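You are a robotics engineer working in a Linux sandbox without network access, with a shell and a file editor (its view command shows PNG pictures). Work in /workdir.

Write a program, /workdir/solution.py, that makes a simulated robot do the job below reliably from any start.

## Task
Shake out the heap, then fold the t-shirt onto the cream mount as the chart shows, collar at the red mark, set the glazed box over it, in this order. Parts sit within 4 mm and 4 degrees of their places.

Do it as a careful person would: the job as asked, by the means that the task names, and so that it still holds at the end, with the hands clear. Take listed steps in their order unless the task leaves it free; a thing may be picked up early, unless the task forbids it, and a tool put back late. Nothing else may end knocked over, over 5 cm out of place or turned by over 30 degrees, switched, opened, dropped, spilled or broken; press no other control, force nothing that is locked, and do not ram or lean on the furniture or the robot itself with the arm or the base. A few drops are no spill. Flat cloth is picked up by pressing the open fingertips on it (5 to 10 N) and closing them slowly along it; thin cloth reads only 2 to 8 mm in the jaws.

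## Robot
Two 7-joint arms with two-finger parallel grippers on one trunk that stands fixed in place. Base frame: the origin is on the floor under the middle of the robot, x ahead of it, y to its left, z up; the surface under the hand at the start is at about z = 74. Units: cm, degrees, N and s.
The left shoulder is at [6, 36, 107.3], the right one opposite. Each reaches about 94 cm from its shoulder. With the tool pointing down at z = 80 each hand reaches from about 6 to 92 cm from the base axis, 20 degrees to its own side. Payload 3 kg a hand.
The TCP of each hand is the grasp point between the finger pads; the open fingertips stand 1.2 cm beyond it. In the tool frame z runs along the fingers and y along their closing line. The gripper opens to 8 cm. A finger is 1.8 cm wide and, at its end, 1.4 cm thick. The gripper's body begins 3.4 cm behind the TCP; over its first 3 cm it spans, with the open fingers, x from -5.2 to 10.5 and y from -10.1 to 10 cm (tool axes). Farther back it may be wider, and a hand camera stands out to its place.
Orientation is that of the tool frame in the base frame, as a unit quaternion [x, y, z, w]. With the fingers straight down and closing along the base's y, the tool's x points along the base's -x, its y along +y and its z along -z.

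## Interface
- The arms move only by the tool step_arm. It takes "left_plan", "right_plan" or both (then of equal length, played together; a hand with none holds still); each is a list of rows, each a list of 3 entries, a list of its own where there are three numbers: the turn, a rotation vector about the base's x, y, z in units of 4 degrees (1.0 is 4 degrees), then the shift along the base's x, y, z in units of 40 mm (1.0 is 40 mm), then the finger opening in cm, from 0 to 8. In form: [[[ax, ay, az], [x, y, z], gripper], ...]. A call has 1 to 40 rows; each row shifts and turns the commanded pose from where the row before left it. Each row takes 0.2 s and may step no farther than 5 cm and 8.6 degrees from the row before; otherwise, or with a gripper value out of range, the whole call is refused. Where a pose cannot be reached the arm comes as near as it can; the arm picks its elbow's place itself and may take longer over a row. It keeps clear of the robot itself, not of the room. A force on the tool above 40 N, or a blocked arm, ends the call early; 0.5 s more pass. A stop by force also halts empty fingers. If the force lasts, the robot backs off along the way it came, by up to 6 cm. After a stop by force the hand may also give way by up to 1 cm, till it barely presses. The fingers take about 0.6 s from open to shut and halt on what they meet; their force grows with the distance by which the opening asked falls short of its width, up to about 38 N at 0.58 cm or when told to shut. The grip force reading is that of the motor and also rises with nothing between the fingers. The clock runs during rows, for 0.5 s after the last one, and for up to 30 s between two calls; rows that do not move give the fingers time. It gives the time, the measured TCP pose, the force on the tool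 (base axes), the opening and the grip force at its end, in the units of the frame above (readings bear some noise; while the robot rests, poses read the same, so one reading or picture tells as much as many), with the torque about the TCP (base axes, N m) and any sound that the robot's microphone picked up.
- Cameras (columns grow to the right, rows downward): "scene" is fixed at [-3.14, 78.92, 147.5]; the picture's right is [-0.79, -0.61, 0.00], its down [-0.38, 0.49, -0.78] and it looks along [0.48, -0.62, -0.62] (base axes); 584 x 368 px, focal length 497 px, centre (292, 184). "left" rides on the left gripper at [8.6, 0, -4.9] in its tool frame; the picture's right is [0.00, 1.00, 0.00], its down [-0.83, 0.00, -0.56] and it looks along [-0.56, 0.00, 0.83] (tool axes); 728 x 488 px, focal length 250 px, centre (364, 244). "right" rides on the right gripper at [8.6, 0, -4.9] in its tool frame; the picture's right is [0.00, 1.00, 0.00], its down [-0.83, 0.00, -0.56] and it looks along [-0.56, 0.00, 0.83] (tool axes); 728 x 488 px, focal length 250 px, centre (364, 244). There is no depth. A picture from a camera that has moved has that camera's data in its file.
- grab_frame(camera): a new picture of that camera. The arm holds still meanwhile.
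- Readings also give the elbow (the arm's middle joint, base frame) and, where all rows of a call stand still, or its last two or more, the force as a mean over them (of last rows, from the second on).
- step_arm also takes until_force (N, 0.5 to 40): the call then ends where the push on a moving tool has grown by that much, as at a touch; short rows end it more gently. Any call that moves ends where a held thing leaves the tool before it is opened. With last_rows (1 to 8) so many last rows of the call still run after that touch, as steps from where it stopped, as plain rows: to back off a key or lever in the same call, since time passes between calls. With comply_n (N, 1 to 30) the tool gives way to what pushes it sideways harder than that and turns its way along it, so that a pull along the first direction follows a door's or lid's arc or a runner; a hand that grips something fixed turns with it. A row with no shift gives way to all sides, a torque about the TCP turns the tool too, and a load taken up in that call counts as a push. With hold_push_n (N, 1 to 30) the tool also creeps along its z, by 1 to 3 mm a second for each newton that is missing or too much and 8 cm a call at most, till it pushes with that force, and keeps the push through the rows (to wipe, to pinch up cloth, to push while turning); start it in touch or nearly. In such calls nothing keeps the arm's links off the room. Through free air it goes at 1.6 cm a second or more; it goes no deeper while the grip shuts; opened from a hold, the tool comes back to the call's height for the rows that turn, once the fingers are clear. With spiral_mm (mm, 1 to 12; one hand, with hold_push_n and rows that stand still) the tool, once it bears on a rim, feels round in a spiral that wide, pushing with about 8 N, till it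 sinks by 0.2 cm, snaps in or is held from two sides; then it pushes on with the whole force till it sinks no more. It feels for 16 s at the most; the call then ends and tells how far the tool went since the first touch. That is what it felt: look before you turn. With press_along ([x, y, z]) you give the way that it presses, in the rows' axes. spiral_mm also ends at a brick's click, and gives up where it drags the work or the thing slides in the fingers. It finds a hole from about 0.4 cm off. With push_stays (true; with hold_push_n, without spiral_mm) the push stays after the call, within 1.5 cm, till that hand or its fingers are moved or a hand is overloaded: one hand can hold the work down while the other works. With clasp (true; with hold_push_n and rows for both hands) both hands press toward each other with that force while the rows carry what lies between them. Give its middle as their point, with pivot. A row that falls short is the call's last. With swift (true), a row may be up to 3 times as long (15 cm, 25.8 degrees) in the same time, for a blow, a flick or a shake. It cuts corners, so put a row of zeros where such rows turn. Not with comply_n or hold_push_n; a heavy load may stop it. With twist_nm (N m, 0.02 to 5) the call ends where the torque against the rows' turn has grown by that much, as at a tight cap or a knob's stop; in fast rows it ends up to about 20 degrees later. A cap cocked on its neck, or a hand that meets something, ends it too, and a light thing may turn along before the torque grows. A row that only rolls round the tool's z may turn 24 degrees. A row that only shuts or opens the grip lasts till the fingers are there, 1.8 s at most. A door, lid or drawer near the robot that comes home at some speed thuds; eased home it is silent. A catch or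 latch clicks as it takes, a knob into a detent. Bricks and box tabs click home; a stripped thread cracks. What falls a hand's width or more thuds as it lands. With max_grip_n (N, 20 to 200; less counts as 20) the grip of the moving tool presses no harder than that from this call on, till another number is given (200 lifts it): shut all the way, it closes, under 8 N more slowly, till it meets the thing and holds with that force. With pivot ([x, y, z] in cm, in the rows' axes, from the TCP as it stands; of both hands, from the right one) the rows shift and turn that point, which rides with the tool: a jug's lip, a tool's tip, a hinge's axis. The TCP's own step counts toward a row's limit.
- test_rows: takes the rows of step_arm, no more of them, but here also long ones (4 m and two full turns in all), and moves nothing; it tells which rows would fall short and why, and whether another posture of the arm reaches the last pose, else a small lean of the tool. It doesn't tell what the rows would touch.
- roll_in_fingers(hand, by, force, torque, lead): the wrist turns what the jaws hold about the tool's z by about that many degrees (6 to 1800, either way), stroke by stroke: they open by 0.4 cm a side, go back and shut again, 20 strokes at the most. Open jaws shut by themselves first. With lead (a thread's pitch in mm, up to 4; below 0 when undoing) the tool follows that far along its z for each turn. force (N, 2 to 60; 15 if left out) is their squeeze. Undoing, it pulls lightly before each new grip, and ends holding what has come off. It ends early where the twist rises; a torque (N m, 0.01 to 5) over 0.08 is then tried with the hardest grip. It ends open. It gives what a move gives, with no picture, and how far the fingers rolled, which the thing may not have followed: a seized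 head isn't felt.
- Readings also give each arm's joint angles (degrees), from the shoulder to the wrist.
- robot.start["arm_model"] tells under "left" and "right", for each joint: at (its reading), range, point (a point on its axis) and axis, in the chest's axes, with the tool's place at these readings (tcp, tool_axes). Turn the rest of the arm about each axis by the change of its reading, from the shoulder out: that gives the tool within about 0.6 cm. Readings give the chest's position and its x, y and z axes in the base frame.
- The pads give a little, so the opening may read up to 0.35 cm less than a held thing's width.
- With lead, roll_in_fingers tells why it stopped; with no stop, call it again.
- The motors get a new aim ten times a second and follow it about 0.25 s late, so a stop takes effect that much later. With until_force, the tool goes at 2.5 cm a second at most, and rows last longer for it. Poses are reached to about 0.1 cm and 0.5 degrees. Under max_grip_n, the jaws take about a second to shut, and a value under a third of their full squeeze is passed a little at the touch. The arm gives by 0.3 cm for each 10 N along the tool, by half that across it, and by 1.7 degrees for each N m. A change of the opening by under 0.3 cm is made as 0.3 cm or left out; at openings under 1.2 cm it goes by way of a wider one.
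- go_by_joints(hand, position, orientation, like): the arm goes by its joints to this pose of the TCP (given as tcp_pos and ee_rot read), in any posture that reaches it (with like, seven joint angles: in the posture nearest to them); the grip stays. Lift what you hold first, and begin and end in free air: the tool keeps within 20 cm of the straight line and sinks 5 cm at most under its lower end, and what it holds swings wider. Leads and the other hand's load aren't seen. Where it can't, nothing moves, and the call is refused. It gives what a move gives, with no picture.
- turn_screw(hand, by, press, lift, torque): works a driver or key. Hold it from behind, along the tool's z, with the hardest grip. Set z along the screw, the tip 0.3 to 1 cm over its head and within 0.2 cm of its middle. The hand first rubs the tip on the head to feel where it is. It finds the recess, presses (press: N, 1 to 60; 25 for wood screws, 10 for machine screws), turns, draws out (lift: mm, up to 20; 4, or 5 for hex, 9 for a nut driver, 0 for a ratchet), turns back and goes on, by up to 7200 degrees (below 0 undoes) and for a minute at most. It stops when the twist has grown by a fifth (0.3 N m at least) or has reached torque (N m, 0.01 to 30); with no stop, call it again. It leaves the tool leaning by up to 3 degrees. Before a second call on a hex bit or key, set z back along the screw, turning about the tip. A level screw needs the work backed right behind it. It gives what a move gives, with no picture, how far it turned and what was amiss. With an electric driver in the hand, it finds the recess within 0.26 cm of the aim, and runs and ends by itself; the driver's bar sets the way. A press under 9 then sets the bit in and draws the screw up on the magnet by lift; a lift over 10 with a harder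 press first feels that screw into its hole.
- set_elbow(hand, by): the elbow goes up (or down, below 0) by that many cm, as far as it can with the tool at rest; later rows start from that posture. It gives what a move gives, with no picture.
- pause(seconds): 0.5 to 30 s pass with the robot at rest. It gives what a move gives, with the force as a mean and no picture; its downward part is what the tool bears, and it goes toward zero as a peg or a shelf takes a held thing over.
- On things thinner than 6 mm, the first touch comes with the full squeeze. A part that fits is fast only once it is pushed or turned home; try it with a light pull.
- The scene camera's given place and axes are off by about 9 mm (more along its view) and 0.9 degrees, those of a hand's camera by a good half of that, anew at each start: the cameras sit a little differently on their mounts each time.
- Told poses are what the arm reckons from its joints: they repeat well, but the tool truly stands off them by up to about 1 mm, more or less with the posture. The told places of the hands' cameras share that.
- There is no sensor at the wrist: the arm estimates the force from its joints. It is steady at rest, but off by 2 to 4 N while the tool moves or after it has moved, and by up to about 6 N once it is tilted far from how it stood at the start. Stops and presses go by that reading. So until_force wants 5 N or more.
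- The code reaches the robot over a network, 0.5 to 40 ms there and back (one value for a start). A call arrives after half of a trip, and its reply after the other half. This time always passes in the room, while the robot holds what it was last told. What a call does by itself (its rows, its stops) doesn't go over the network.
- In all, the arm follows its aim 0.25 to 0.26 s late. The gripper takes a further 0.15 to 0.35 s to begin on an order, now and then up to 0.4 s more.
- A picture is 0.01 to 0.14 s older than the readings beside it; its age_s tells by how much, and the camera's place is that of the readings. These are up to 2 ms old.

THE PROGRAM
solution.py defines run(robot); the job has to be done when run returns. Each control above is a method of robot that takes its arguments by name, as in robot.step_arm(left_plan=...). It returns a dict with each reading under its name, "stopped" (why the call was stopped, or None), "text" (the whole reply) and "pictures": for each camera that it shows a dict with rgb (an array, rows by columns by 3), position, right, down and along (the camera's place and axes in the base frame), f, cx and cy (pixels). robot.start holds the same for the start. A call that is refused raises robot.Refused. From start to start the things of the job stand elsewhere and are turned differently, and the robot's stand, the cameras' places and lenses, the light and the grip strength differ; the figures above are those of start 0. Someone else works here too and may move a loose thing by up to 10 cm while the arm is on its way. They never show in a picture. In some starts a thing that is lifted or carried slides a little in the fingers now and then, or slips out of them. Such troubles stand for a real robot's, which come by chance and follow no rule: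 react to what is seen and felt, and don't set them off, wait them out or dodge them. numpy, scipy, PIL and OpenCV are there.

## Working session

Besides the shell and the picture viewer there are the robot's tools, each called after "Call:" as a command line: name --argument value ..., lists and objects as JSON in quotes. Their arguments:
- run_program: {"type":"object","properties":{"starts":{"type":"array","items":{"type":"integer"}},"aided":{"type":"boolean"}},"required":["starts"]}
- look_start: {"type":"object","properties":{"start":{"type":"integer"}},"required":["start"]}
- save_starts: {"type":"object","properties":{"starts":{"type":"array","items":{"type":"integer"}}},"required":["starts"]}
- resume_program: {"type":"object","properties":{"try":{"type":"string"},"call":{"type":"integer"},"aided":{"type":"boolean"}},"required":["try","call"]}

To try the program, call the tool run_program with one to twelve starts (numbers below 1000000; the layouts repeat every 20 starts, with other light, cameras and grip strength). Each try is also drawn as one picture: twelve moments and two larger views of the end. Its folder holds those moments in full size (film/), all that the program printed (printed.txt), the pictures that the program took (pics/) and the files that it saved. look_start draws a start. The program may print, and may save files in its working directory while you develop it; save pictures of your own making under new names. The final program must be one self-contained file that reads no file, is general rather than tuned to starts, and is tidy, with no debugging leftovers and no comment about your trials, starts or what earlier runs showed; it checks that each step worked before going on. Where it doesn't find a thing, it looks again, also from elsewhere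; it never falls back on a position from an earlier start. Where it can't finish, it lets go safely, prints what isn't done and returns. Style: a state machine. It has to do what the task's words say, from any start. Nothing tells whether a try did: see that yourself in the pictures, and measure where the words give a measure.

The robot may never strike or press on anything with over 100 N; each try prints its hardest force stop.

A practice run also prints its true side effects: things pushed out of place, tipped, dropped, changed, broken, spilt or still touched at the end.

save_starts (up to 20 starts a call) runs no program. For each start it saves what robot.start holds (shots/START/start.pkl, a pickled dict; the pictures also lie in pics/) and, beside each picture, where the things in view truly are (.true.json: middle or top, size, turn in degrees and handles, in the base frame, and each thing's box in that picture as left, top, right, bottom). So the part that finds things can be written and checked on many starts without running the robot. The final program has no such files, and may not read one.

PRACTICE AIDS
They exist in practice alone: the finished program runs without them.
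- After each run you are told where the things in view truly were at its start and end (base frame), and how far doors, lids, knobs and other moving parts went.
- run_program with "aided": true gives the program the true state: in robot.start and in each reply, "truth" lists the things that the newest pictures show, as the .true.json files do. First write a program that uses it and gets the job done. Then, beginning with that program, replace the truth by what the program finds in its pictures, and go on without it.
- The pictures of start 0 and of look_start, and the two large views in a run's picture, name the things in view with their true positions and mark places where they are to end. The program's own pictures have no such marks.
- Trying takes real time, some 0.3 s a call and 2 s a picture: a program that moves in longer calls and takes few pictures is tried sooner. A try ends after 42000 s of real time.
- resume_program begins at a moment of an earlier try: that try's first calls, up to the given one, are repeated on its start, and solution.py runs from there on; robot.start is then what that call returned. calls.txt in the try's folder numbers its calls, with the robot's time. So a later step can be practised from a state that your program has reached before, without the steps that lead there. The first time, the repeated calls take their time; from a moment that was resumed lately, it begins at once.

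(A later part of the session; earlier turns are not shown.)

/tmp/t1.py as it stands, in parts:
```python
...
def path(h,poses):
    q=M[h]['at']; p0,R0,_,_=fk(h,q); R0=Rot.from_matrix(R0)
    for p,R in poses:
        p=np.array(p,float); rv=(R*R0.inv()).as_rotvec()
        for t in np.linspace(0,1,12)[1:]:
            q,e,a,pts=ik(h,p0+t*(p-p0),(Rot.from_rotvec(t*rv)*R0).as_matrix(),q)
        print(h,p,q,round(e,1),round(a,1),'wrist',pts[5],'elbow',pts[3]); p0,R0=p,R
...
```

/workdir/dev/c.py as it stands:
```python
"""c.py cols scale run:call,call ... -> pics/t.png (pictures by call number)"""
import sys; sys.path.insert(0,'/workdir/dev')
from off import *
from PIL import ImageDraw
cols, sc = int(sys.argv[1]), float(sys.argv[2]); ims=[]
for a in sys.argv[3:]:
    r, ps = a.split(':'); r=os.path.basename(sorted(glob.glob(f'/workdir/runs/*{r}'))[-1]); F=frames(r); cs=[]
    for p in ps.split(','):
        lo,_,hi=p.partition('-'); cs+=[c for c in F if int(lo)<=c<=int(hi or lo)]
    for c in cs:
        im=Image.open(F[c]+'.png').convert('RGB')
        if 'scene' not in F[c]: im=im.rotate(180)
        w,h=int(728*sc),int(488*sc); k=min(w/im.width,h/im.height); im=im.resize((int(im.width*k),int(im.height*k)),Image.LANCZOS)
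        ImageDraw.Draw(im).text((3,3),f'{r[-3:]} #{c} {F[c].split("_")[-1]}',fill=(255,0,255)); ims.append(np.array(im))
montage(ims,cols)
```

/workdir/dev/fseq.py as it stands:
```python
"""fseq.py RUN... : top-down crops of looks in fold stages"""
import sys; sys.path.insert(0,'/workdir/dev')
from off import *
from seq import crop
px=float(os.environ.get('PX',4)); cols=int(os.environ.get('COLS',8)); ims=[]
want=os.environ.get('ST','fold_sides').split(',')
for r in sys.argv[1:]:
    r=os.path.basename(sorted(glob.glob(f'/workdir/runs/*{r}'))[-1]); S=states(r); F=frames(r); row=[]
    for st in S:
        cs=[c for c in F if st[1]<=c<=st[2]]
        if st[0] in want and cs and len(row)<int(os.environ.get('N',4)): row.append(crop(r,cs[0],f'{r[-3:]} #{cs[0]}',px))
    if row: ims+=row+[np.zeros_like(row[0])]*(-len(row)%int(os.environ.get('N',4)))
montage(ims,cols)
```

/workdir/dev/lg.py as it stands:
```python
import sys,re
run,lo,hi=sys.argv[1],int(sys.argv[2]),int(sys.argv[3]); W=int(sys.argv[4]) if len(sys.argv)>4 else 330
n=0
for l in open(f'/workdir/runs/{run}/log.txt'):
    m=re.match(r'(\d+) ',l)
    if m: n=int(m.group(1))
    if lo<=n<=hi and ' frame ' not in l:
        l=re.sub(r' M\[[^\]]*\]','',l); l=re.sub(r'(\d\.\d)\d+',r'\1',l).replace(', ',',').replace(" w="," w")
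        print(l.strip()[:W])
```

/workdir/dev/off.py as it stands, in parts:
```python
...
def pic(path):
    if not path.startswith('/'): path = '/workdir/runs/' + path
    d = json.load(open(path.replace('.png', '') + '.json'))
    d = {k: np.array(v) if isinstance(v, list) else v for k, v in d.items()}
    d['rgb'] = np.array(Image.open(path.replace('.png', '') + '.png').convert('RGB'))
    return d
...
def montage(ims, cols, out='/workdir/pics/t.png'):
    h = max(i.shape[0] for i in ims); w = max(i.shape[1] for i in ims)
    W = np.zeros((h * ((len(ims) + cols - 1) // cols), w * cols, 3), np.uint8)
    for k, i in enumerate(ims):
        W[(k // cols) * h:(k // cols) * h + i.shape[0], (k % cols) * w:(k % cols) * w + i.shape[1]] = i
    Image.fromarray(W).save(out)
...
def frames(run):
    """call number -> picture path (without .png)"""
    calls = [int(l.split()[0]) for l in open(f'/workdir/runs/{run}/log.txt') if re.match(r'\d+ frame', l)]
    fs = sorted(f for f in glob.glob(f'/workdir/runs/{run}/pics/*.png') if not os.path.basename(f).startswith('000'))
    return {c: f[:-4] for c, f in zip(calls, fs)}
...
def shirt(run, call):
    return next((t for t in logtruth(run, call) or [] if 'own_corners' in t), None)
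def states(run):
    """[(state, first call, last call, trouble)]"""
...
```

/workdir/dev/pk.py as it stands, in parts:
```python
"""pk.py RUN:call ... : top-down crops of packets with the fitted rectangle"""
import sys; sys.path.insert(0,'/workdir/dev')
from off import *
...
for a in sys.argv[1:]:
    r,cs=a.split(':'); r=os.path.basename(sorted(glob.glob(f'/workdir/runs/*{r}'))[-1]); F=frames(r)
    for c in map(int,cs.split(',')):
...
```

View /workdir/pics/t.png

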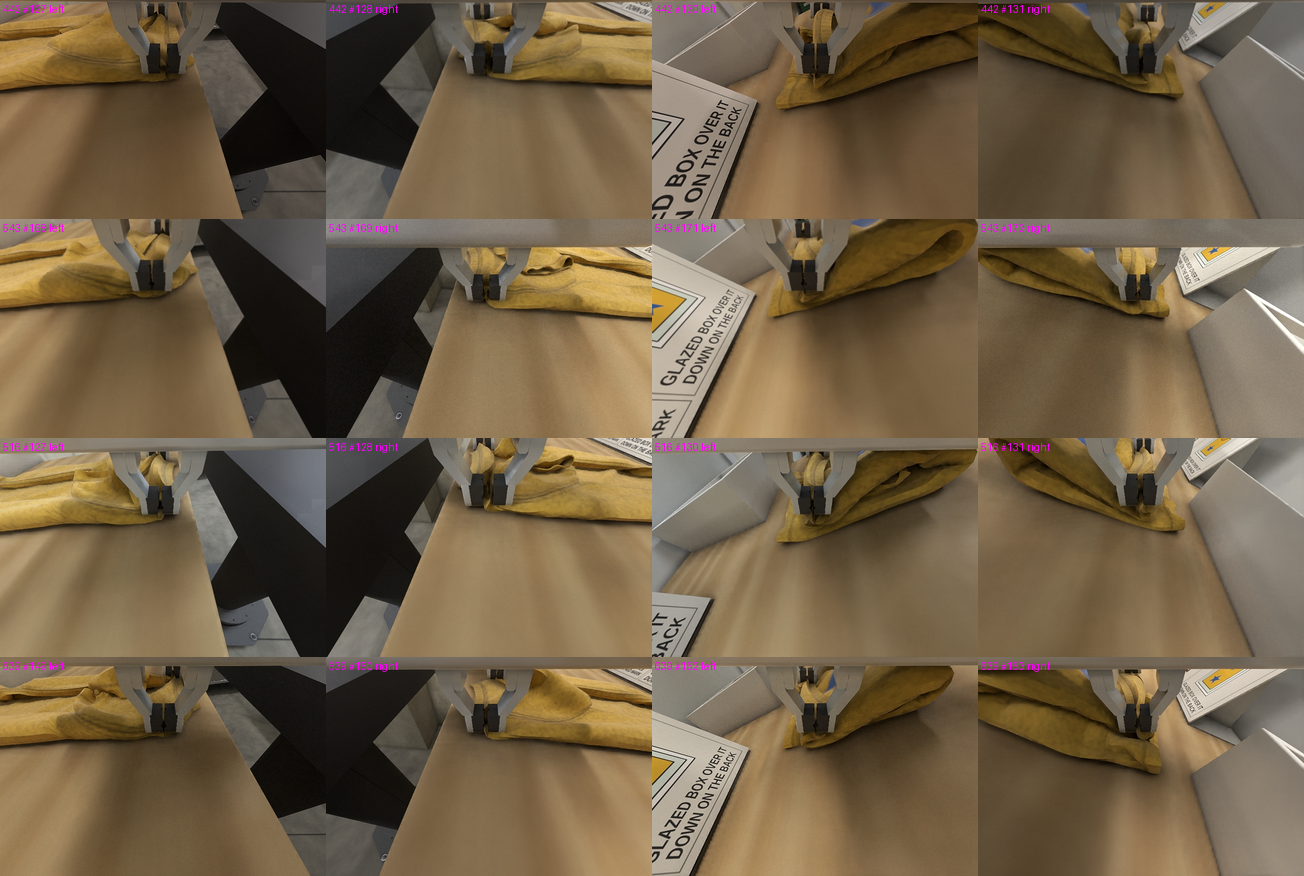

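```bash
cd /workdir/dev; cat > z.py <<'E'
"""z.py RUN:call,... : zoom on the fingers (picture turned so that up is up)"""
import sys; sys.path.insert(0,'/workdir/dev')
from off import *
ims=[]; k=float(os.environ.get('K',1.0))
for a in sys.argv[1:]:
    r,cs=a.split(':'); r=os.path.basename(sorted(glob.glob(f'/workdir/runs/*{r}'))[-1]); F=frames(r)
    for c in map(int,cs.split(',')):
        im=np.ascontiguousarray(pic(F[c])['rgb'][::-1,::-1][0:240,234:494]); im=cv2.resize(im,None,fx=k,fy=k,interpolation=cv2.INTER_CUBIC)
        im=np.clip(im*1.3,0,255).astype(np.uint8)
        cv2.putText(im,f'{r[-3:]} #{c} {F[c].split("_")[-1]}',(2,im.shape[0]-6),0,0.45,(255,255,255)); ims.append(im)
montage(ims,int(os.environ.get('COLS',4)))
E
for s in 407 420 442 468 493 516 521 543 565 615 639; do echo $s; awk '/STATE fold_top/{f=1;next} /STATE/{f=0} f' ../runs/020_start$s/log.txt | grep -E "hold_push|n=(19|20|21|22|18|17) |TROUBLE" | sed -E 's/ M\[[^]]*\]//g; s/ J\[[^]]*\] E-?[0-9]+//g; s/w=[0-9]+ //; s/t=[0-9.]+ //; s/, /,/g' | cut -c1-190; done
```

```text
407
157 n=10 ['hold_push_n'] l [26.44,5.91,75.65] F[2.6,2.4,7.3] g0.31/44 | r [27.91,-8.71,75.54] F[0.4,1.4,6.9] g0.36/44 ['stops so far: 1']
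160 n=19 [] l [48.0,6.67,77.14] F[0.3,0.9,3.0] g0.29/44 | r [47.49,-8.02,77.1] F[0.2,-0.1,1.7] g0.36/44 ['stops so far: 1']
420
146 n=10 ['hold_push_n'] l [26.03,4.7,75.45] F[0.6,0.3,7.1] g0.00/17 | r [27.71,-9.03,75.57] F[0.4,-1.0,6.7] g0.58/3 
TROUBLE the cloth is not between the fingers l [26.0,4.7,75.4,-86.9,-1.9,6.4] F[0.6,0.3,7.1] g0.00/17 | r [27.7,-9.0,75.6,93.0,-1.9,-6.5] F[0.4,-1.0,6.7] g0.58/3
163 n=10 ['hold_push_n'] l [27.5,5.32,75.66] F[3.1,0.4,3.4] g0.81/1 | r [28.14,-8.84,75.59] F[-0.5,-0.2,0.4] g0.72/1 ['stopped in row 8 (right hand): the held thing left the tool; the comman
167 n=18 [] l [50.53,6.0,77.29] F[-0.6,-0.7,-0.1] g0.32/6 | r [50.66,-8.18,77.25] F[0.1,-1.3,1.5] g0.43/22 
442
126 n=10 ['hold_push_n'] l [31.06,6.12,75.57] F[1.8,0.3,7.3] g0.55/4 | r [32.05,-7.21,75.55] F[-0.2,-0.5,6.1] g0.62/4 
129 n=19 [] l [55.3,6.15,77.12] F[-0.6,-0.4,1.0] g0.17/27 | r [54.37,-7.22,77.09] F[-0.7,-0.9,0.1] g0.35/27 
468
163 n=10 ['hold_push_n'] l [36.36,1.07,75.55] F[1.6,-0.8,7.6] g0.70/4 | r [38.98,-11.52,75.52] F[0.0,-0.6,7.6] g0.32/33 
166 n=20 [] l [62.68,3.24,77.09] F[0.7,-0.9,-0.3] g0.37/33 | r [62.12,-9.61,77.01] F[-1.0,0.6,1.0] g0.31/33 
493
118 n=10 ['hold_push_n'] l [36.55,6.82,75.71] F[0.2,-0.8,6.9] g0.19/20 | r [36.28,-6.37,75.55] F[-0.6,-0.5,8.0] g0.00/13 
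TROUBLE the cloth is not between the fingers l [36.6,6.8,75.7,-90.3,-2.4,4.5] F[0.2,-0.8,6.9] g0.19/20 | r [36.3,-6.4,75.6,89.4,-2.2,-4.8] F[-0.6,-0.5,8.0] g0.00/13
135 n=10 ['hold_push_n'] l [36.43,6.5,75.73] F[-0.7,-0.5,7.2] g0.77/4 | r [37.19,-6.57,75.57] F[1.7,0.0,7.4] g0.83/3 
138 n=17 [] l [39.7,6.6,82.35] F[-2.0,-1.2,-0.4] g0.00/10 | r [40.33,-6.55,82.06] F[-0.5,0.4,1.8] g0.29/16 ['stopped in row 5 (left hand): the held thing left the tool; the commanded pose is
TROUBLE stopped in row 5 (left hand): the held thing left the tool; the commanded pose is now the measured one l [39.7,6.6,82.4,-89.5,-1.7,4.3] F[-2.0,-1.2,-0.4] g0.00/10 | r [40.3,-6.6,82.1
158 n=10 ['hold_push_n'] l [37.12,6.37,75.77] F[0.4,0.4,7.7] g0.32/24 | r [37.94,-7.0,75.61] F[0.6,1.3,7.4] g0.80/4 
161 n=17 [] l [61.72,7.28,77.21] F[-0.8,-1.2,2.6] g0.29/23 | r [61.72,-6.26,77.15] F[-0.3,-0.2,2.8] g0.42/24 
324 n=10 ['hold_push_n'] l [36.91,5.51,75.56] F[0.1,0.0,7.7] g0.00/12 | r [36.36,-7.04,75.58] F[-0.4,-1.8,7.4] g0.00/12 
TROUBLE the cloth is not between the fingers l [36.9,5.5,75.6,-91.5,-2.0,4.5] F[0.1,0.0,7.7] g0.00/12 | r [36.4,-7.0,75.6,88.9,-2.4,-4.3] F[-0.4,-1.8,7.4] g0.00/12
341 n=10 ['hold_push_n'] l [37.68,5.66,75.54] F[1.6,-0.9,7.4] g0.80/5 | r [37.44,-7.04,75.57] F[0.1,0.0,6.9] g0.74/4 
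344 n=18 [] l [39.96,5.69,82.26] F[-0.9,-1.6,-0.1] g0.00/13 | r [39.72,-7.16,82.29] F[0.5,0.5,0.2] g0.26/23 ['stopped in row 6 (left hand): the held thing left the tool; the commanded pose i
TROUBLE stopped in row 6 (left hand): the held thing left the tool; the commanded pose is now the measured one l [40.0,5.7,82.3,-91.6,-2.1,3.9] F[-0.9,-1.6,-0.1] g0.00/13 | r [39.7,-7.2,82.3
364 n=10 ['hold_push_n'] l [36.73,5.25,75.6] F[0.8,-0.8,7.1] g0.32/23 | r [36.18,-7.21,75.56] F[-0.3,1.1,8.0] g0.35/23 
367 n=18 [] l [60.76,5.71,77.2] F[-0.4,-1.6,1.3] g0.29/23 | r [61.9,-6.76,77.16] F[-1.9,0.9,2.9] g0.35/24 
516
126 n=10 ['hold_push_n'] l [25.94,7.85,75.58] F[-0.4,1.2,7.6] g0.27/36 | r [26.67,-6.37,75.65] F[0.6,0.3,6.8] g0.78/5 
129 n=17 [] l [50.36,8.06,77.14] F[0.5,0.2,1.4] g0.27/36 | r [49.87,-6.22,77.22] F[-0.6,-0.7,0.7] g0.41/34 
254 n=17 [] l [26.23,6.91,82.24] F[-0.2,0.8,-0.5] g3.98/0 | r [27.33,-6.8,82.26] F[0.9,-0.1,-0.7] g4.00/0 
258 n=10 ['hold_push_n'] l [26.26,6.81,75.58] F[0.1,0.0,7.1] g0.67/8 | r [27.48,-6.6,75.57] F[0.1,-2.8,6.5] g0.69/4 
261 n=21 [] l [51.82,4.08,77.23] F[-1.2,-0.5,2.3] g0.24/36 | r [47.96,-8.7,77.18] F[1.2,0.5,2.8] g0.41/36 
521
217 n=10 ['hold_push_n'] l [27.69,3.64,75.52] F[-0.1,-0.7,7.2] g0.77/8 | r [26.5,-10.08,75.64] F[0.2,0.8,6.5] g0.29/32 
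220 n=18 [] l [52.1,2.97,77.17] F[1.7,-1.5,2.1] g0.37/32 | r [52.35,-10.92,77.18] F[0.5,-1.3,3.0] g0.29/31 
543
145 n=10 ['hold_push_n'] l [26.74,6.51,75.65] F[0.2,0.5,7.1] g0.00/13 | r [26.23,-7.15,75.53] F[1.2,-1.1,7.0] g0.76/2 
TROUBLE the cloth is not between the fingers l [26.7,6.5,75.6,-89.7,-2.1,6.2] F[0.2,0.5,7.1] g0.00/13 | r [26.2,-7.2,75.5,90.2,-2.2,-6.4] F[1.2,-1.1,7.0] g0.76/2
167 n=10 ['hold_push_n'] l [27.21,6.37,75.74] F[-0.2,-0.9,7.1] g0.20/16 | r [26.43,-7.35,75.52] F[-1.6,-1.9,7.2] g0.59/4 
170 n=17 [] l [50.64,6.59,77.23] F[0.4,0.0,1.2] g0.17/17 | r [51.64,-7.23,77.24] F[-2.4,-1.4,-1.0] g0.34/23 
565
147 n=17 [] l [27.19,5.72,82.31] F[0.4,0.4,0.4] g3.99/0 | r [25.73,-7.78,82.28] F[0.1,-1.3,-1.1] g3.96/0 
151 n=10 ['hold_push_n'] l [27.29,5.66,75.55] F[1.0,-0.4,7.0] g0.63/6 | r [25.86,-7.72,75.53] F[0.6,0.4,7.4] g0.40/35 
154 n=17 [] l [51.5,3.33,77.03] F[0.1,-0.1,2.3] g0.38/35 | r [50.31,-10.18,77.08] F[0.5,-1.1,1.5] g0.38/35 
615
175 n=17 [] l [26.79,3.2,82.25] F[0.0,-0.3,1.7] g3.94/0 | r [27.32,-9.63,82.25] F[2.6,-2.7,0.1] g4.02/0 
179 n=10 ['hold_push_n'] l [26.92,3.17,75.56] F[0.8,0.2,7.3] g0.00/17 | r [27.5,-9.45,75.63] F[-0.4,0.0,6.3] g0.31/22 
TROUBLE the cloth is not between the fingers l [26.9,3.2,75.6,-93.8,-2.1,4.1] F[0.8,0.2,7.3] g0.00/17 | r [27.5,-9.4,75.6,86.2,-2.1,-4.1] F[-0.4,0.0,6.3] g0.31/22
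196 n=10 ['hold_push_n'] l [27.34,2.86,75.6] F[-1.3,-1.0,6.4] g0.62/4 | r [28.75,-9.78,75.64] F[-0.3,-0.4,6.7] g0.86/8 
199 n=21 [] l [26.57,2.91,81.0] F[-0.7,-0.7,2.8] g0.00/15 | r [27.39,-9.81,80.4] F[-0.7,1.2,-0.6] g0.74/6 ['stopped in row 7 (left hand): the held thing left the tool; the commanded pose is 
TROUBLE stopped in row 7 (left hand): the held thing left the tool; the commanded pose is now the measured one l [26.6,2.9,81.0,-93.5,-2.2,4.0] F[-0.7,-0.7,2.8] g0.00/15 | r [27.4,-9.8,80.4,
215 n=17 [] l [26.69,2.7,82.33] F[-1.2,-2.2,0.6] g5.19/0 | r [26.87,-10.09,82.23] F[0.3,-0.9,1.3] g5.19/0 
219 n=10 ['hold_push_n'] l [26.99,2.58,75.56] F[-1.5,-0.1,7.6] g0.78/4 | r [27.11,-10.1,75.6] F[1.6,-0.6,7.0] g0.62/11 
222 n=18 [] l [52.06,0.45,77.29] F[-0.4,-1.0,3.0] g0.43/22 | r [49.77,-12.08,77.12] F[1.2,-1.2,3.0] g0.51/22 
639
148 n=10 ['hold_push_n'] l [33.49,8.34,75.58] F[-0.3,1.4,6.8] g0.18/37 | r [32.09,-5.37,75.61] F[1.8,-1.4,6.3] g0.30/36 
151 n=19 [] l [56.17,8.44,77.17] F[-0.2,-1.5,2.5] g0.18/37 | r [57.69,-5.21,77.17] F[-1.2,-0.5,3.2] g0.30/37 
```

```bash
cd /workdir/dev; K=0.85 COLS=8 python3 z.py 407:158,159,161,162 543:168,169,171,172 442:127,128,130,131 516:127,128,130,131 468:164,165,167,168 639:149,150,152,153 615:220,221,223,224 565:152,153,155,156 516:259,260,262,263 493:159,160,162,163
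```

```text
(no output)
```

View /workdir/pics/t.png

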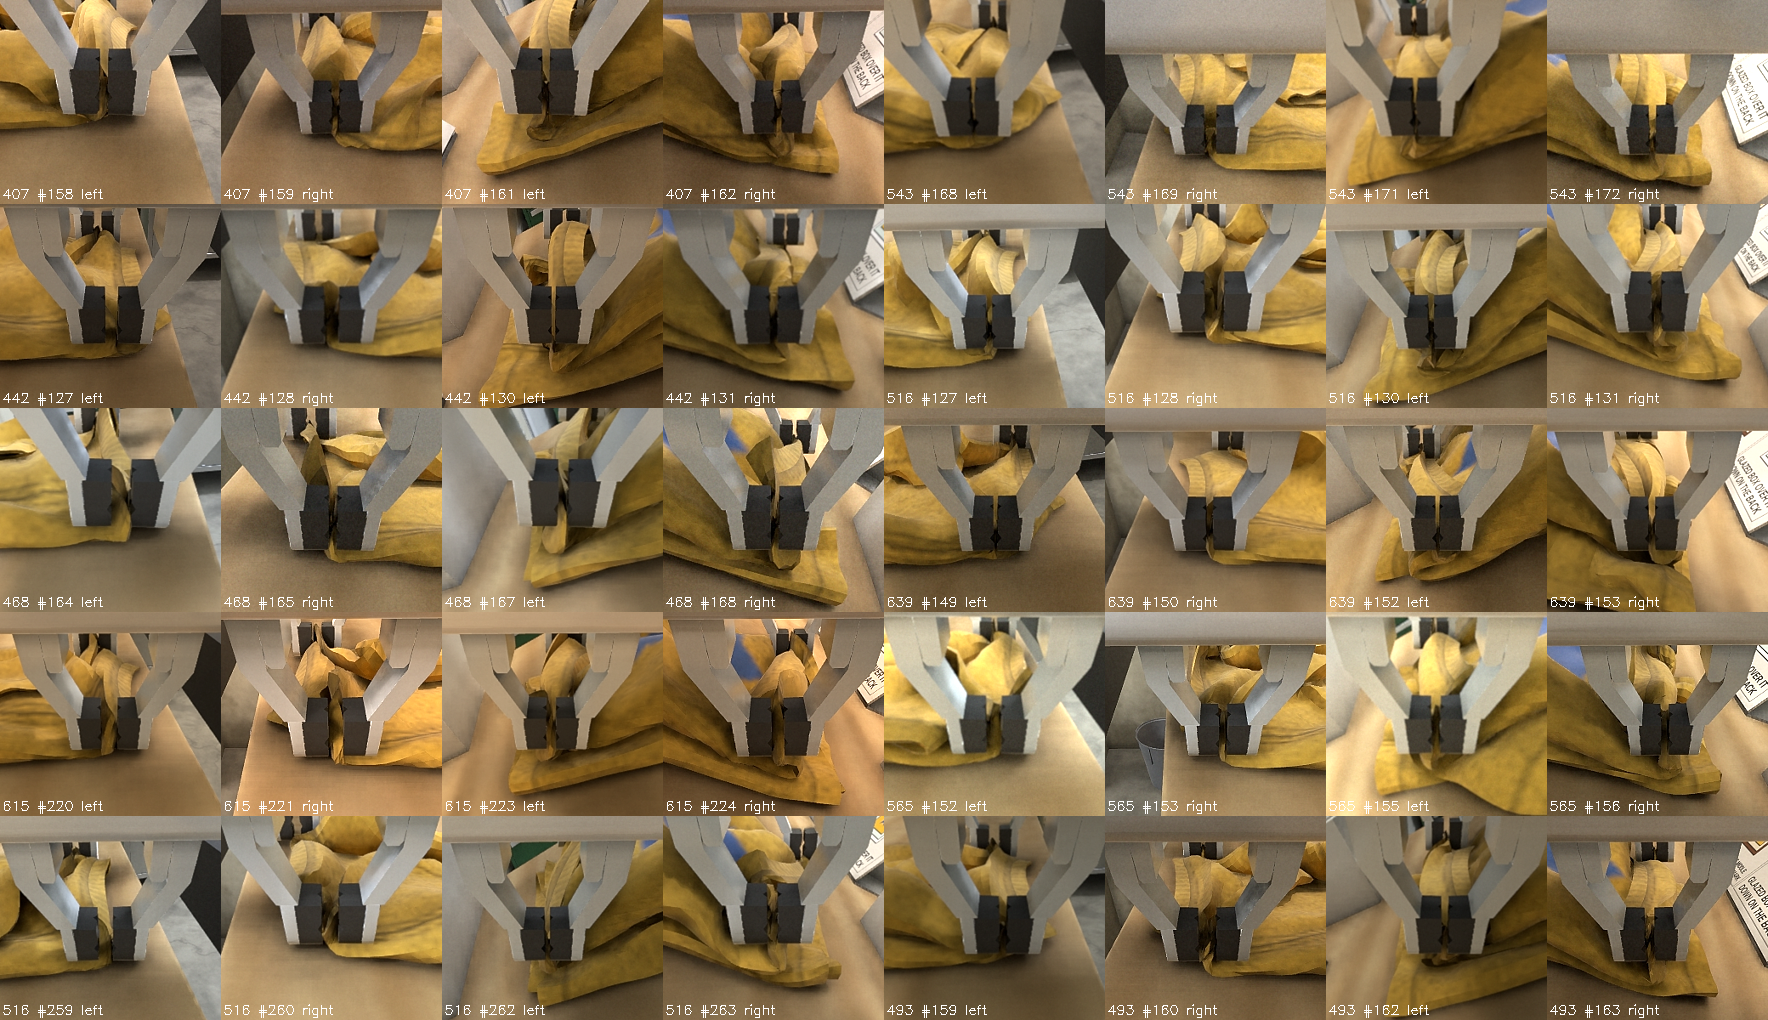

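```bash
cd /workdir/dev; cat > ft.py <<'E'
import sys; sys.path.insert(0,'/workdir/dev')
from off import *
for r in sorted(glob.glob('/workdir/runs/%s_start*'%sys.argv[1])):
    r=os.path.basename(r); S=states(r); F=frames(r)
    L={int(l.split()[0]):l for l in open(f'/workdir/runs/{r}/log.txt') if l[0].isdigit()}
    for k,st in enumerate(S):
        if st[0]=='fold_top' and not st[3]:
            cs=[c for c in F if st[1]<=c<=st[2]]; nxt=min(c for c in F if c>st[2])
            out=[]
            for c in (cs[0],cs[2],cs[4],nxt):
                t=shirt(r,c) or shirt(r,c+1); tcp=re.findall(r'[lr] \[([-\d.]+), [-\d.]+, ([-\d.]+)\]',L[max(j for j in L if j<c and ' t=' in L[j])])
                out.append('n(%.1f %.1f) h%.1f T%.1f tcp%.1f'%(t['neck'][0],t['neck'][2]-74,np.mean([p[0] for p in t['own_corners'][:2]]),t['top_z']-74,np.mean([float(a) for a,_ in tcp])))
            print(r[-3:],' | '.join(out))
E
python3 ft.py 020
```

```text
407 n(24.9 0.2) h56.4 T3.1 tcp27.1 | n(25.7 0.6) h55.8 T3.1 tcp27.2 | n(47.1 3.0) h51.2 T3.8 tcp47.7 | n(55.9 0.9) h53.8 T3.7 tcp44.5
420 n(25.7 0.2) h57.3 T2.9 tcp27.8 | n(26.2 0.5) h56.5 T2.9 tcp27.9 | n(50.0 2.7) h54.3 T3.7 tcp50.6 | n(55.0 2.6) h56.1 T5.3 tcp44.5
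442 n(29.9 0.2) h62.5 T3.2 tcp31.4 | n(29.2 0.2) h61.5 T3.3 tcp31.6 | n(53.7 2.4) h58.5 T3.5 tcp54.8 | n(61.3 1.2) h60.9 T4.4 tcp49.6
468 n(36.4 0.2) h68.8 T3.6 tcp37.4 | n(36.9 1.6) h68.0 T3.7 tcp37.7 | n(62.1 3.1) h65.6 T4.2 tcp62.4 | n(69.8 0.7) h68.0 T3.7 tcp54.6
493 n(35.6 0.2) h67.7 T3.3 tcp37.4 | n(35.6 0.4) h66.3 T3.4 tcp37.5 | n(60.6 2.2) h65.0 T3.7 tcp61.7 | n(63.6 3.8) h66.8 T5.6 tcp54.6
493 n(35.2 0.1) h67.0 T3.2 tcp36.4 | n(35.3 0.4) h65.8 T3.4 tcp36.5 | n(60.8 2.3) h64.3 T3.4 tcp61.3 | n(66.6 3.0) h66.6 T5.3 tcp54.6
516 n(23.9 0.2) h56.4 T4.1 tcp26.2 | n(24.7 0.4) h55.6 T3.6 tcp26.3 | n(49.4 2.2) h54.5 T3.9 tcp50.1 | n(53.7 2.6) h56.5 T5.2 tcp44.6
516 n(25.9 0.2) h57.2 T3.4 tcp26.8 | n(25.9 0.6) h56.5 T3.7 tcp26.9 | n(50.2 2.7) h52.4 T3.5 tcp49.9 | n(56.2 0.4) h54.0 T3.8 tcp44.6
521 n(25.5 0.2) h57.6 T3.2 tcp27.0 | n(26.1 1.4) h56.5 T3.5 tcp27.1 | n(51.5 2.9) h55.4 T3.9 tcp52.2 | n(58.7 2.8) h57.2 T5.6 tcp45.1
543 n(24.8 0.2) h57.1 T2.6 tcp26.6 | n(24.3 0.3) h56.4 T2.5 tcp26.8 | n(49.7 2.5) h55.2 T3.6 tcp51.1 | n(52.6 2.7) h57.1 T4.7 tcp44.5
565 n(24.5 0.2) h56.7 T3.5 tcp26.5 | n(24.7 1.1) h55.7 T3.2 tcp26.6 | n(49.4 2.6) h54.5 T3.7 tcp50.9 | n(57.0 3.7) h56.8 T6.0 tcp44.7
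615 n(25.2 0.2) h57.5 T3.1 tcp26.8 | n(25.3 0.4) h56.2 T3.2 tcp27.0 | n(50.7 2.2) h53.9 T4.0 tcp50.9 | n(59.1 0.5) h55.6 T3.7 tcp45.1
639 n(31.0 0.2) h63.4 T3.9 tcp32.7 | n(30.8 0.2) h62.3 T4.1 tcp32.8 | n(56.3 2.0) h60.0 T3.5 tcp56.9 | n(60.5 3.2) h62.5 T5.3 tcp50.0
```

```bash
cd /workdir/dev; sed -n '/def carry_shirt/,$p' ../src_v18/f_shirt.py; python3 lg.py 020_start468 171 190 260 | grep -v test; python3 c.py 4 0.45 468:171-198 516:266-293
```

```text
    def carry_shirt(self):
        """Draws the folded shirt by its edge along the table and up onto the mount."""
        arms, depth = self.arms, 3.0
        self.mount = self.find("left", find_mount, self.mount.centre, 31, "mount", **self.rest("right"))[0]
        mount = replace(self.mount, yaw=wrap(self.mount.yaw, 180))
        shape = self.see_shirt(1.2)
        packet, excess = fit_packet(shape, 0, TABLE)
        self.note("packet", shape, packet, excess)
        if np.abs(np.subtract(packet.size, FOLDED_SIZE)).max() > 6:
            return self.sort_out
        if self.CARRY < 2:
            lift, held = (3.6, 5.6)[self.CARRY], np.array([0.5, packet.size[1] / 2 - depth])
            self.pinch(self.choose([{"left": Bite(packet.world(held), packet.yaw + 90, 0, opening=4.6, layers=7)}]), shape)
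            goal = mount.world(held)
            arms.line({"left": pose((goal[0], packet.centre[1] + 22), TABLE + lift, mount.yaw)}, step=2)
            arms.line({"left": pose(goal - (0, 24), TABLE + lift + 0.8, mount.yaw)}, step=2.5).play()
            self.note("on the way")
            arms.line({"left": pose(goal - (0, 12), TABLE + lift + 1.5, mount.yaw)}, step=1.5).play()
            self.note("on the step")
            arms.line({"left": pose(goal + (0, 0.6), MOUNT_TOP + 3.2, mount.yaw)}, step=1.5)
            arms.line({"left": pose(goal, MOUNT_TOP + 2.0, mount.yaw)}, step=0.7).play()
        else:
            held, lift = packet.size[0] / 2 - depth, 4.2
            self.pinch(self.choose([{"left": Bite(packet.world((-held, 0)), packet.yaw + 180, -90, opening=4.6, layers=7)}]), shape)
            axle, lead = mount.world((2.5, 0)), held + 2.5
            start = arms.pose["left"]
            for share in np.linspace(0, 1, 12)[1:]:
                y = start[1] + 30 * share
                arms.row({"left": pose((np.interp(share, [0, 0.3, 1], [start[0], start[0] - 1, axle[0]]), y), TABLE + np.interp(share, [0, 0.2], [2.5, lift]),
                                       np.interp(share, [0, 0.85], [start[3], -180]))})
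            arms.line({"left": pose(axle + (0, lead - 24), TABLE + lift + 0.8, -180)}, step=2.5).play()
            self.note("on the way")
            arms.line({"left": pose(axle + (0, lead - 12), TABLE + lift + 1.5, -180)}, step=1.5)
            arms.line({"left": pose(axle + (0, lead), MOUNT_TOP + 3.0, -180)}, step=1.5).play()
            self.note("on the step")
            for angle in np.linspace(90, 180, 14)[1:]:
                arms.row({"left": pose(axle + lead * heading(angle), MOUNT_TOP + 2.4, angle - 270)})
            arms.shift(["left"], z=-0.4).play()
        self.shirt_y, self.nudges = mount.centre[1], 0
        self.let_go(["left"], opening=5)
        return self.centre_shirt

    def centre_shirt(self):
        """Checks the folded shirt on the mount, and slides it under the fingertips till it lies square in the middle."""
        arms = self.arms
        self.mount, view = self.find("left", find_mount, self.mount.centre, 31, "mount")
        mount = replace(self.mount, yaw=wrap(self.mount.yaw, 180))
        shape = Shape(view, MOUNT_TOP + 1.2, mount.centre[0] + 15)
        packet, excess = fit_packet(shape, mount.yaw, MOUNT_TOP)
        self.note("on mount", shape, packet, excess, mount.local(packet.centre))
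        if norm(packet.centre - mount.centre) < 0.3 and abs(packet.yaw - mount.yaw) < 2.5 or self.nudges >= 3:
            return self.fetch_box
        self.nudges += 1
        self.travel({"left": pose(packet.centre, MOUNT_TOP + 3.6, packet.yaw)}, gap=8).play()
        arms.still(["left"], rows=5).line({"left": pose(mount.centre, arms.pose["left"][2], mount.yaw)}, step=0.4, turn=2.5)
        arms.still(["left"]).send(hold_push_n=self.PRESS)
        arms.shift(["left"], step=2, z=4).play()
        return self.centre_shirt
172 t=353.8 w4927 n=8 ['swift'] l [60.0,68.5,97.2] F[-1.5,0.1,1.1] g8.0/0 J[-65,44,52,83,-39,92,-8] E10 | r [55.0,-42.8,104.0] F[-0.4,0.7,1.6] g8.0/0 J[-67,-13,57,131,13,57,-18] E-6
174 t=355.8 w4934 n=5 ['swift'] l [53.9,41.9,111.0] F[2.2,2.4,0.8] g8.0/0 J[-122,26,122,126,-24,70,12] E12 | r [53.9,-41.9,110.9] F[-0.4,1.8,-1.2] g8.0/0 J[-64,-21,51,126,18,68,-21] E-9
175 t=360.5 w4946 n=0 ['hand','position','orientation','like'] l [53.9,41.9,111.0] F[1.2,2.2,1.2] g8.0/0 J[-8,-12,1,127,0,66,-7] E-0
176 t=363.5 w4957 n=0 ['hand','position','orientation','like'] r [53.9,-41.9,110.9] F[-0.4,0.6,-1.0] g8.0/0 J[-7,-13,-1,127,0,66,-7] E0
178 t=365.9 w4964 n=9 ['swift'] l [62.2,4.6,82.7] F[-0.6,-0.1,-0.5] g4.6/0 J[16,36,13,108,-6,35,38] E3 | r [54.9,-43.0,104.0] F[1.1,1.0,0.2] g4.6/0 J[-7,-7,-1,131,0,56,-8] E0
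180 t=367.0 w4980 n=3 [] l [62.3,4.7,76.7] F[-1.0,1.2,-0.6] g4.6/0 J[17,43,11,106,-7,29,38] E3
181 t=371.3 w5139 n=10 ['hold_push_n'] l [62.4,4.5,75.9] F[-0.4,-0.1,6.8] g0.2/33 J[18,44,11,105,-7,29,38] E3
183 t=379.8 w5404 n=40 [] l [55.7,73.8,78.2] F[0.5,-0.6,-0.5] g0.2/33 J[-44,39,7,109,-8,32,-32] E2
184 t=380.9 w5430 n=3 [] l [55.8,74.7,77.2] F[-0.3,0.3,4.0] g0.2/33 J[-44,41,6,107,-8,32,-33] E2
186 t=383.3 w5477 n=6 [] l [55.7,74.7,88.0] F[0.9,-1.0,0.8] g4.9/0 J[-45,28,8,109,-5,43,-34] E2
STATE centre_shirt
187 t=384.6 w5487 n=3 ['swift'] l [60.0,68.4,97.2] F[-0.5,2.9,-0.2] g7.9/0 J[-33,32,6,85,-13,83,-23] E1 | r [55.0,-43.0,104.0] F[-0.1,1.1,-0.9] g8.0/0 J[-7,-7,-1,132,0,55,-8] E0
189 t=387.4 w5513 n=10 ['swift'] l [57.3,65.1,78.0] F[0.0,0.3,2.5] g7.9/0 J[-29,35,0,117,0,29,34] E-0 | r [55.0,-43.0,103.9] F[0.2,1.5,0.0] g8.0/0 J[-7,-7,-1,132,0,55,-8] E0
190 t=395.5 w5780 n=38 ['hold_push_n'] l [54.1,68.2,77.5] F[-2.1,-4.0,8.1] g7.9/0 J[-45,35,10,119,-14,27,-23] E3
```

View /workdir/pics/t.png

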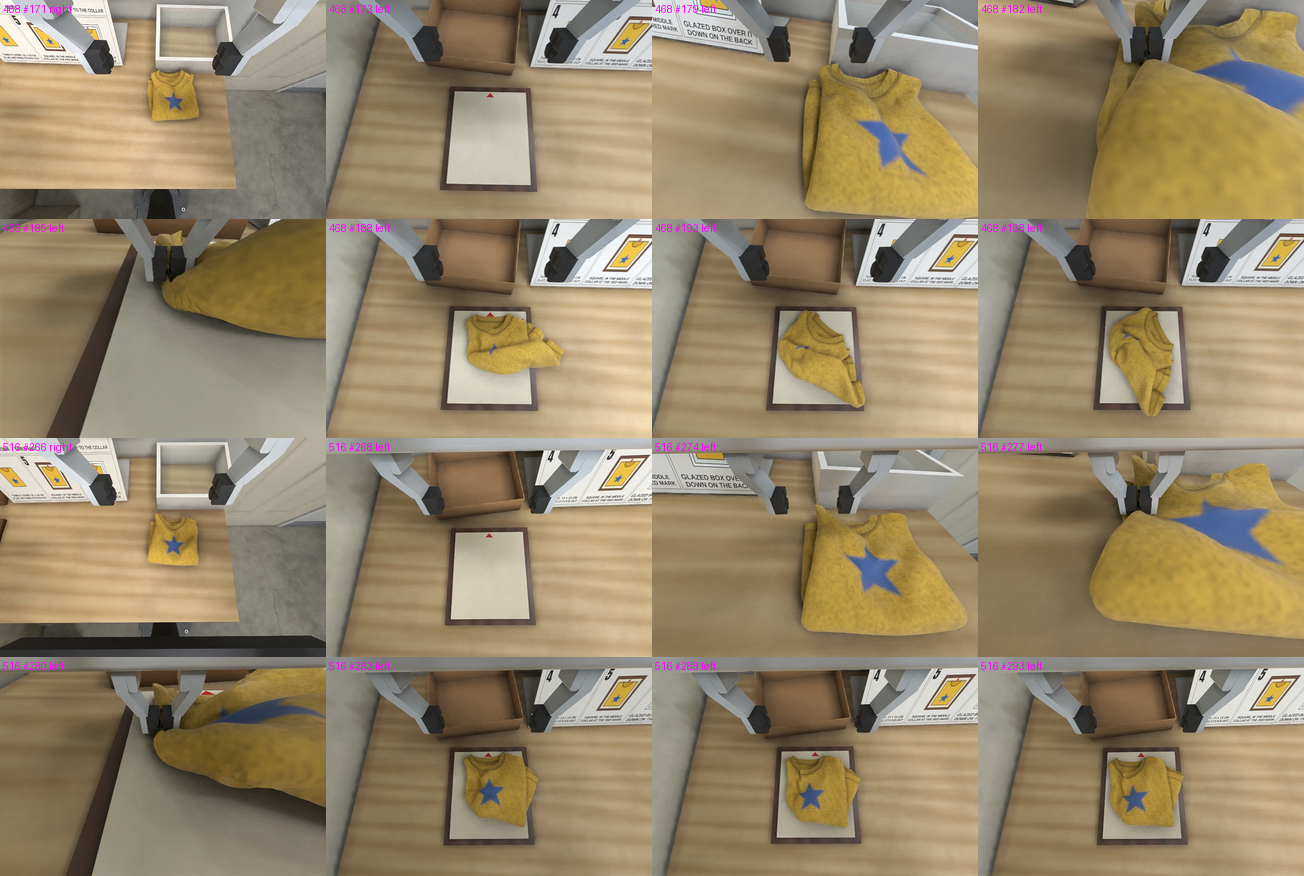

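```bash
cd /workdir/dev; for r in 020_start442 020_start615 020_start468 020_start516 018_start374 018_start202 018_start223; do echo $r; awk '/STATE carry_shirt/{f=1;next} /STATE/{f=0} f' ../runs/$r/log.txt | grep -A6 -E "hold_push" | grep -v frame | sed -E 's/ M\[[^]]*\]//g; s/ J\[[^]]*\] E-?[0-9]+//g; s/w=[0-9]+ //; s/t=[0-9.]+ //; s/, /,/g' | cut -c1-120; done; python3 c.py 4 0.45 442:140-150 615:233-242
```

```text
020_start442
144 n=10 ['hold_push_n'] l [54.72,7.25,76.11] F[1.1,-1.5,7.5] g0.66/5 
146 n=39 [] l [50.69,70.37,77.66] F[-0.5,3.5,9.6] g0.38/27 
148 n=6 [] l [50.61,70.0,88.12] F[0.8,0.4,-1.1] g5.03/0 
020_start615
236 n=10 ['hold_push_n'] l [52.46,0.86,76.13] F[-0.3,1.1,6.6] g0.66/3 
238 n=40 [] l [45.93,64.43,77.66] F[-2.8,3.1,12.8] g0.43/22 
240 n=6 [] l [45.94,64.17,88.1] F[-1.6,-0.4,1.9] g4.99/0 
020_start468
181 n=10 ['hold_push_n'] l [62.47,4.55,75.96] F[-0.4,-0.1,6.8] g0.22/33 
183 n=40 [] l [55.77,73.85,78.25] F[0.5,-0.6,-0.5] g0.21/33 
184 n=3 [] l [55.81,74.76,77.23] F[-0.3,0.3,4.0] g0.21/33 
186 n=6 [] l [55.78,74.71,88.04] F[0.9,-1.0,0.8] g4.96/0 
020_start516
276 n=10 ['hold_push_n'] l [50.08,4.65,76.09] F[1.1,-1.6,6.9] g0.27/33 
278 n=40 [] l [45.6,73.96,78.34] F[0.5,-1.8,0.2] g0.25/33 
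279 n=3 [] l [45.66,74.83,77.32] F[0.1,1.1,1.9] g0.25/33 
281 n=6 [] l [45.59,74.83,88.12] F[0.1,0.1,-1.5] g4.97/0 
018_start374
241 n=10 ['hold_push_n'] l [51.92,2.69,75.93] F[-0.9,-2.8,7.7] g0.56/34 
243 n=19 [] l [49.32,44.25,78.04] F[-1.1,-2.0,-0.3] g0.56/34 
246 n=8 [] l [49.48,56.09,79.04] F[0.0,0.6,-1.5] g0.56/34 
018_start202
188 n=10 ['hold_push_n'] l [51.27,7.48,75.99] F[-2.3,0.7,7.2] g0.67/5 
189 n=1 [] l [51.27,7.48,75.99] F[-2.4,0.7,7.1] g0.67/4 
190 n=1 [] l [51.27,7.48,75.99] F[-2.3,0.6,7.1] g0.67/4 
191 n=1 [] l [51.27,7.48,75.99] F[-2.3,0.7,7.2] g0.67/5 
193 n=17 [] l [49.31,44.33,80.22] F[-0.9,0.6,2.0] g0.38/37 
018_start223
203 n=10 ['hold_push_n'] l [41.31,1.08,75.67] F[3.2,-2.0,6.4] g0.70/5 
204 n=1 [] l [41.31,1.08,75.67] F[3.3,-2.2,6.6] g0.70/6 
205 n=1 [] l [41.31,1.08,75.67] F[3.3,-2.1,6.4] g0.70/6 
206 n=1 [] l [41.31,1.08,75.67] F[3.2,-2.1,6.4] g0.70/6 
208 n=16 ['swift'] l [46.4,42.16,78.67] F[0.5,-1.4,-0.7] g0.60/4 
```

View /workdir/pics/t.png

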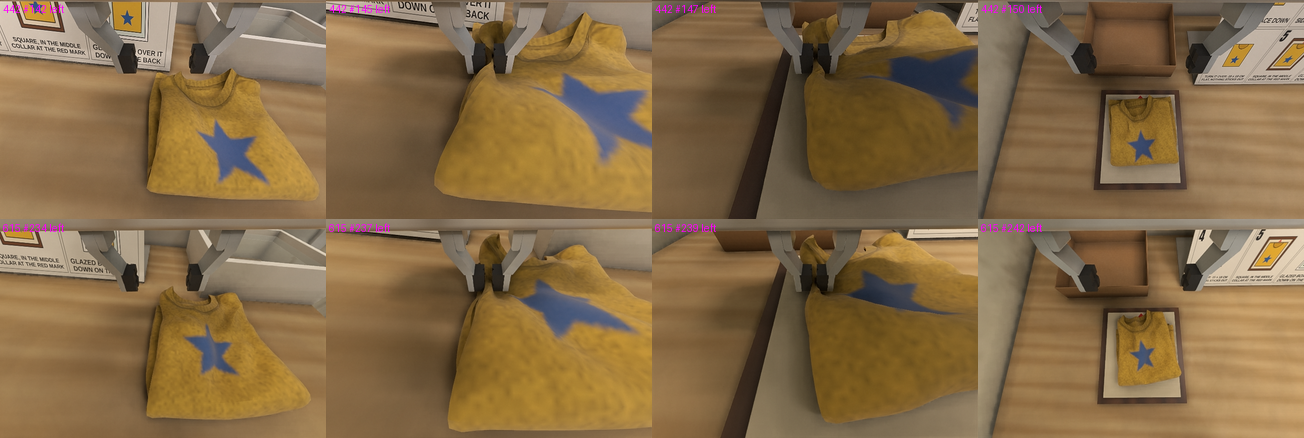

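```bash
cd /workdir/dev; cat > gaps.py <<'E'
import sys; sys.path.insert(0,'/workdir/dev')
from off import *
from collections import defaultdict
D=defaultdict(list)
for r in sorted(glob.glob('/workdir/runs/%s_start*'%sys.argv[1])):
    st=None; pend=None
    for l in open(r+'/log.txt'):
        if l.startswith('STATE'): st=l.split()[1]; pend=None
        if ' t=' not in l: continue
        H={h:(float(z),float(g),float(f)) for h,z,g,f in re.findall(r'([lr]) \[[-\d.]+, [-\d.]+, ([-\d.]+)\] F\[[^]]*\] M\[[^]]*\] g([-\d.]+)/([-\d.]+)',l)}
        if pend:
            for h in pend:
                if h in H: D[st].append((pend[h][0],H[h][1],H[h][2]))
            pend=None
        if 'hold_push' in l and all(v[1]<1.5 for v in H.values()): pend=H
for k,v in D.items():
    v=np.array(v); print(k,len(v),'z',np.percentile(v[:,0],[10,50,90]).round(2),'gap',np.percentile(v[:,1],[5,25,50,75,95]).round(2))
E
python3 gaps.py 020; python3 c.py 4 0.45 018_start374:239-252 018_start202:186-203
```

```text
shake_out 39 z [75.45 75.77 76.44] gap [0.17 0.29 0.32 0.35 0.45]
spread 96 z [75.41 75.56 75.82] gap [0.22 0.26 0.3  0.33 0.43]
lay_by_hem 32 z [75.42 75.44 75.48] gap [0.21 0.26 0.27 0.31 0.39]
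fold_sides 52 z [75.44 75.56 75.63] gap [0.24 0.26 0.28 0.34 0.39]
fold_top 42 z [75.53 75.57 75.66] gap [0.01 0.29 0.36 0.68 3.51]
turn_over 14 z [75.47 75.54 75.67] gap [0.23 0.23 0.25 0.27 0.37]
carry_shirt 4 z [76.   76.1  76.12] gap [0.22 0.24 0.32 0.39 0.42]
```

View /workdir/pics/t.png

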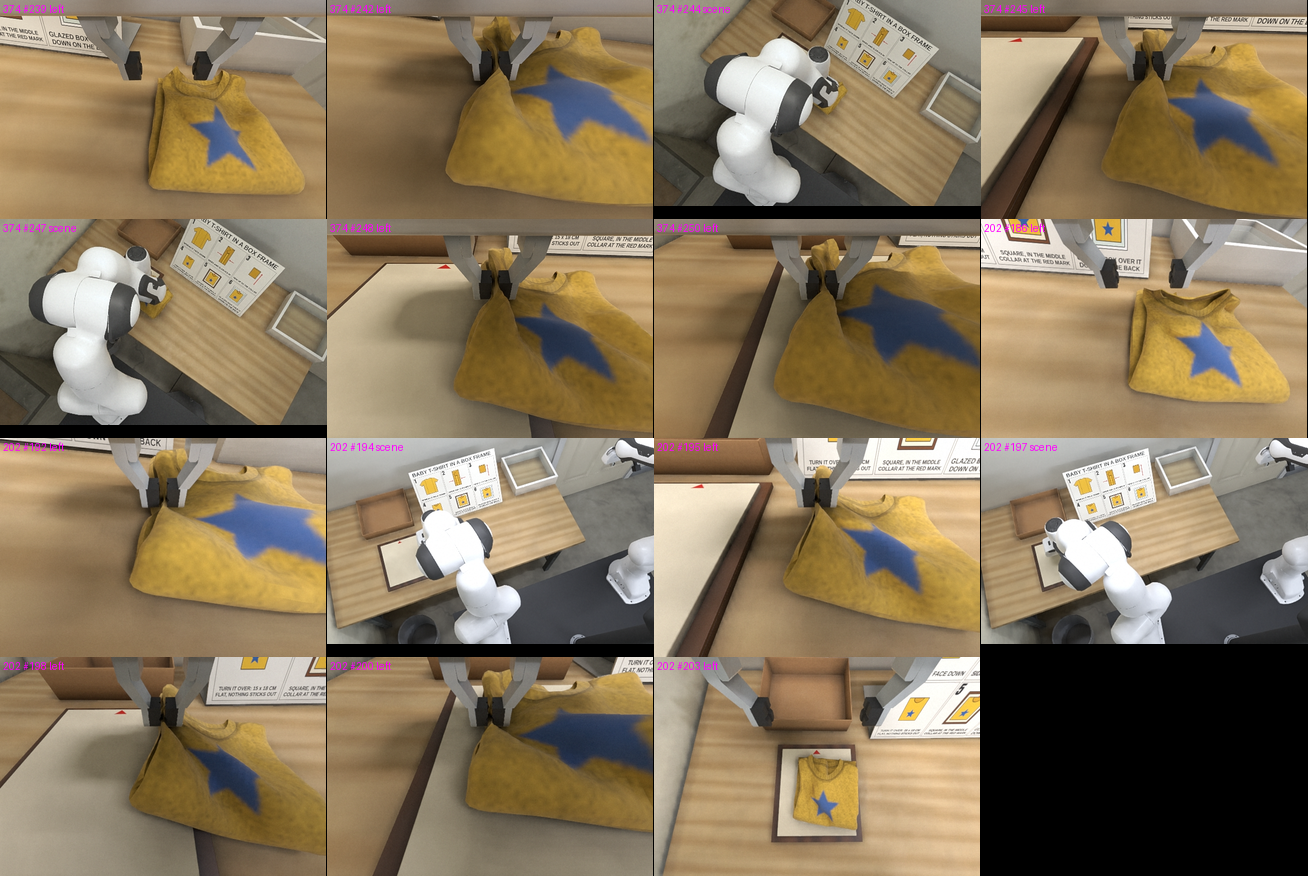

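```bash
cd /workdir/dev; N=3 COLS=9 PX=3.9 python3 fseq.py 407 420 442 468 493 516 521 543 565 615 639
```

```text
(no output)
```

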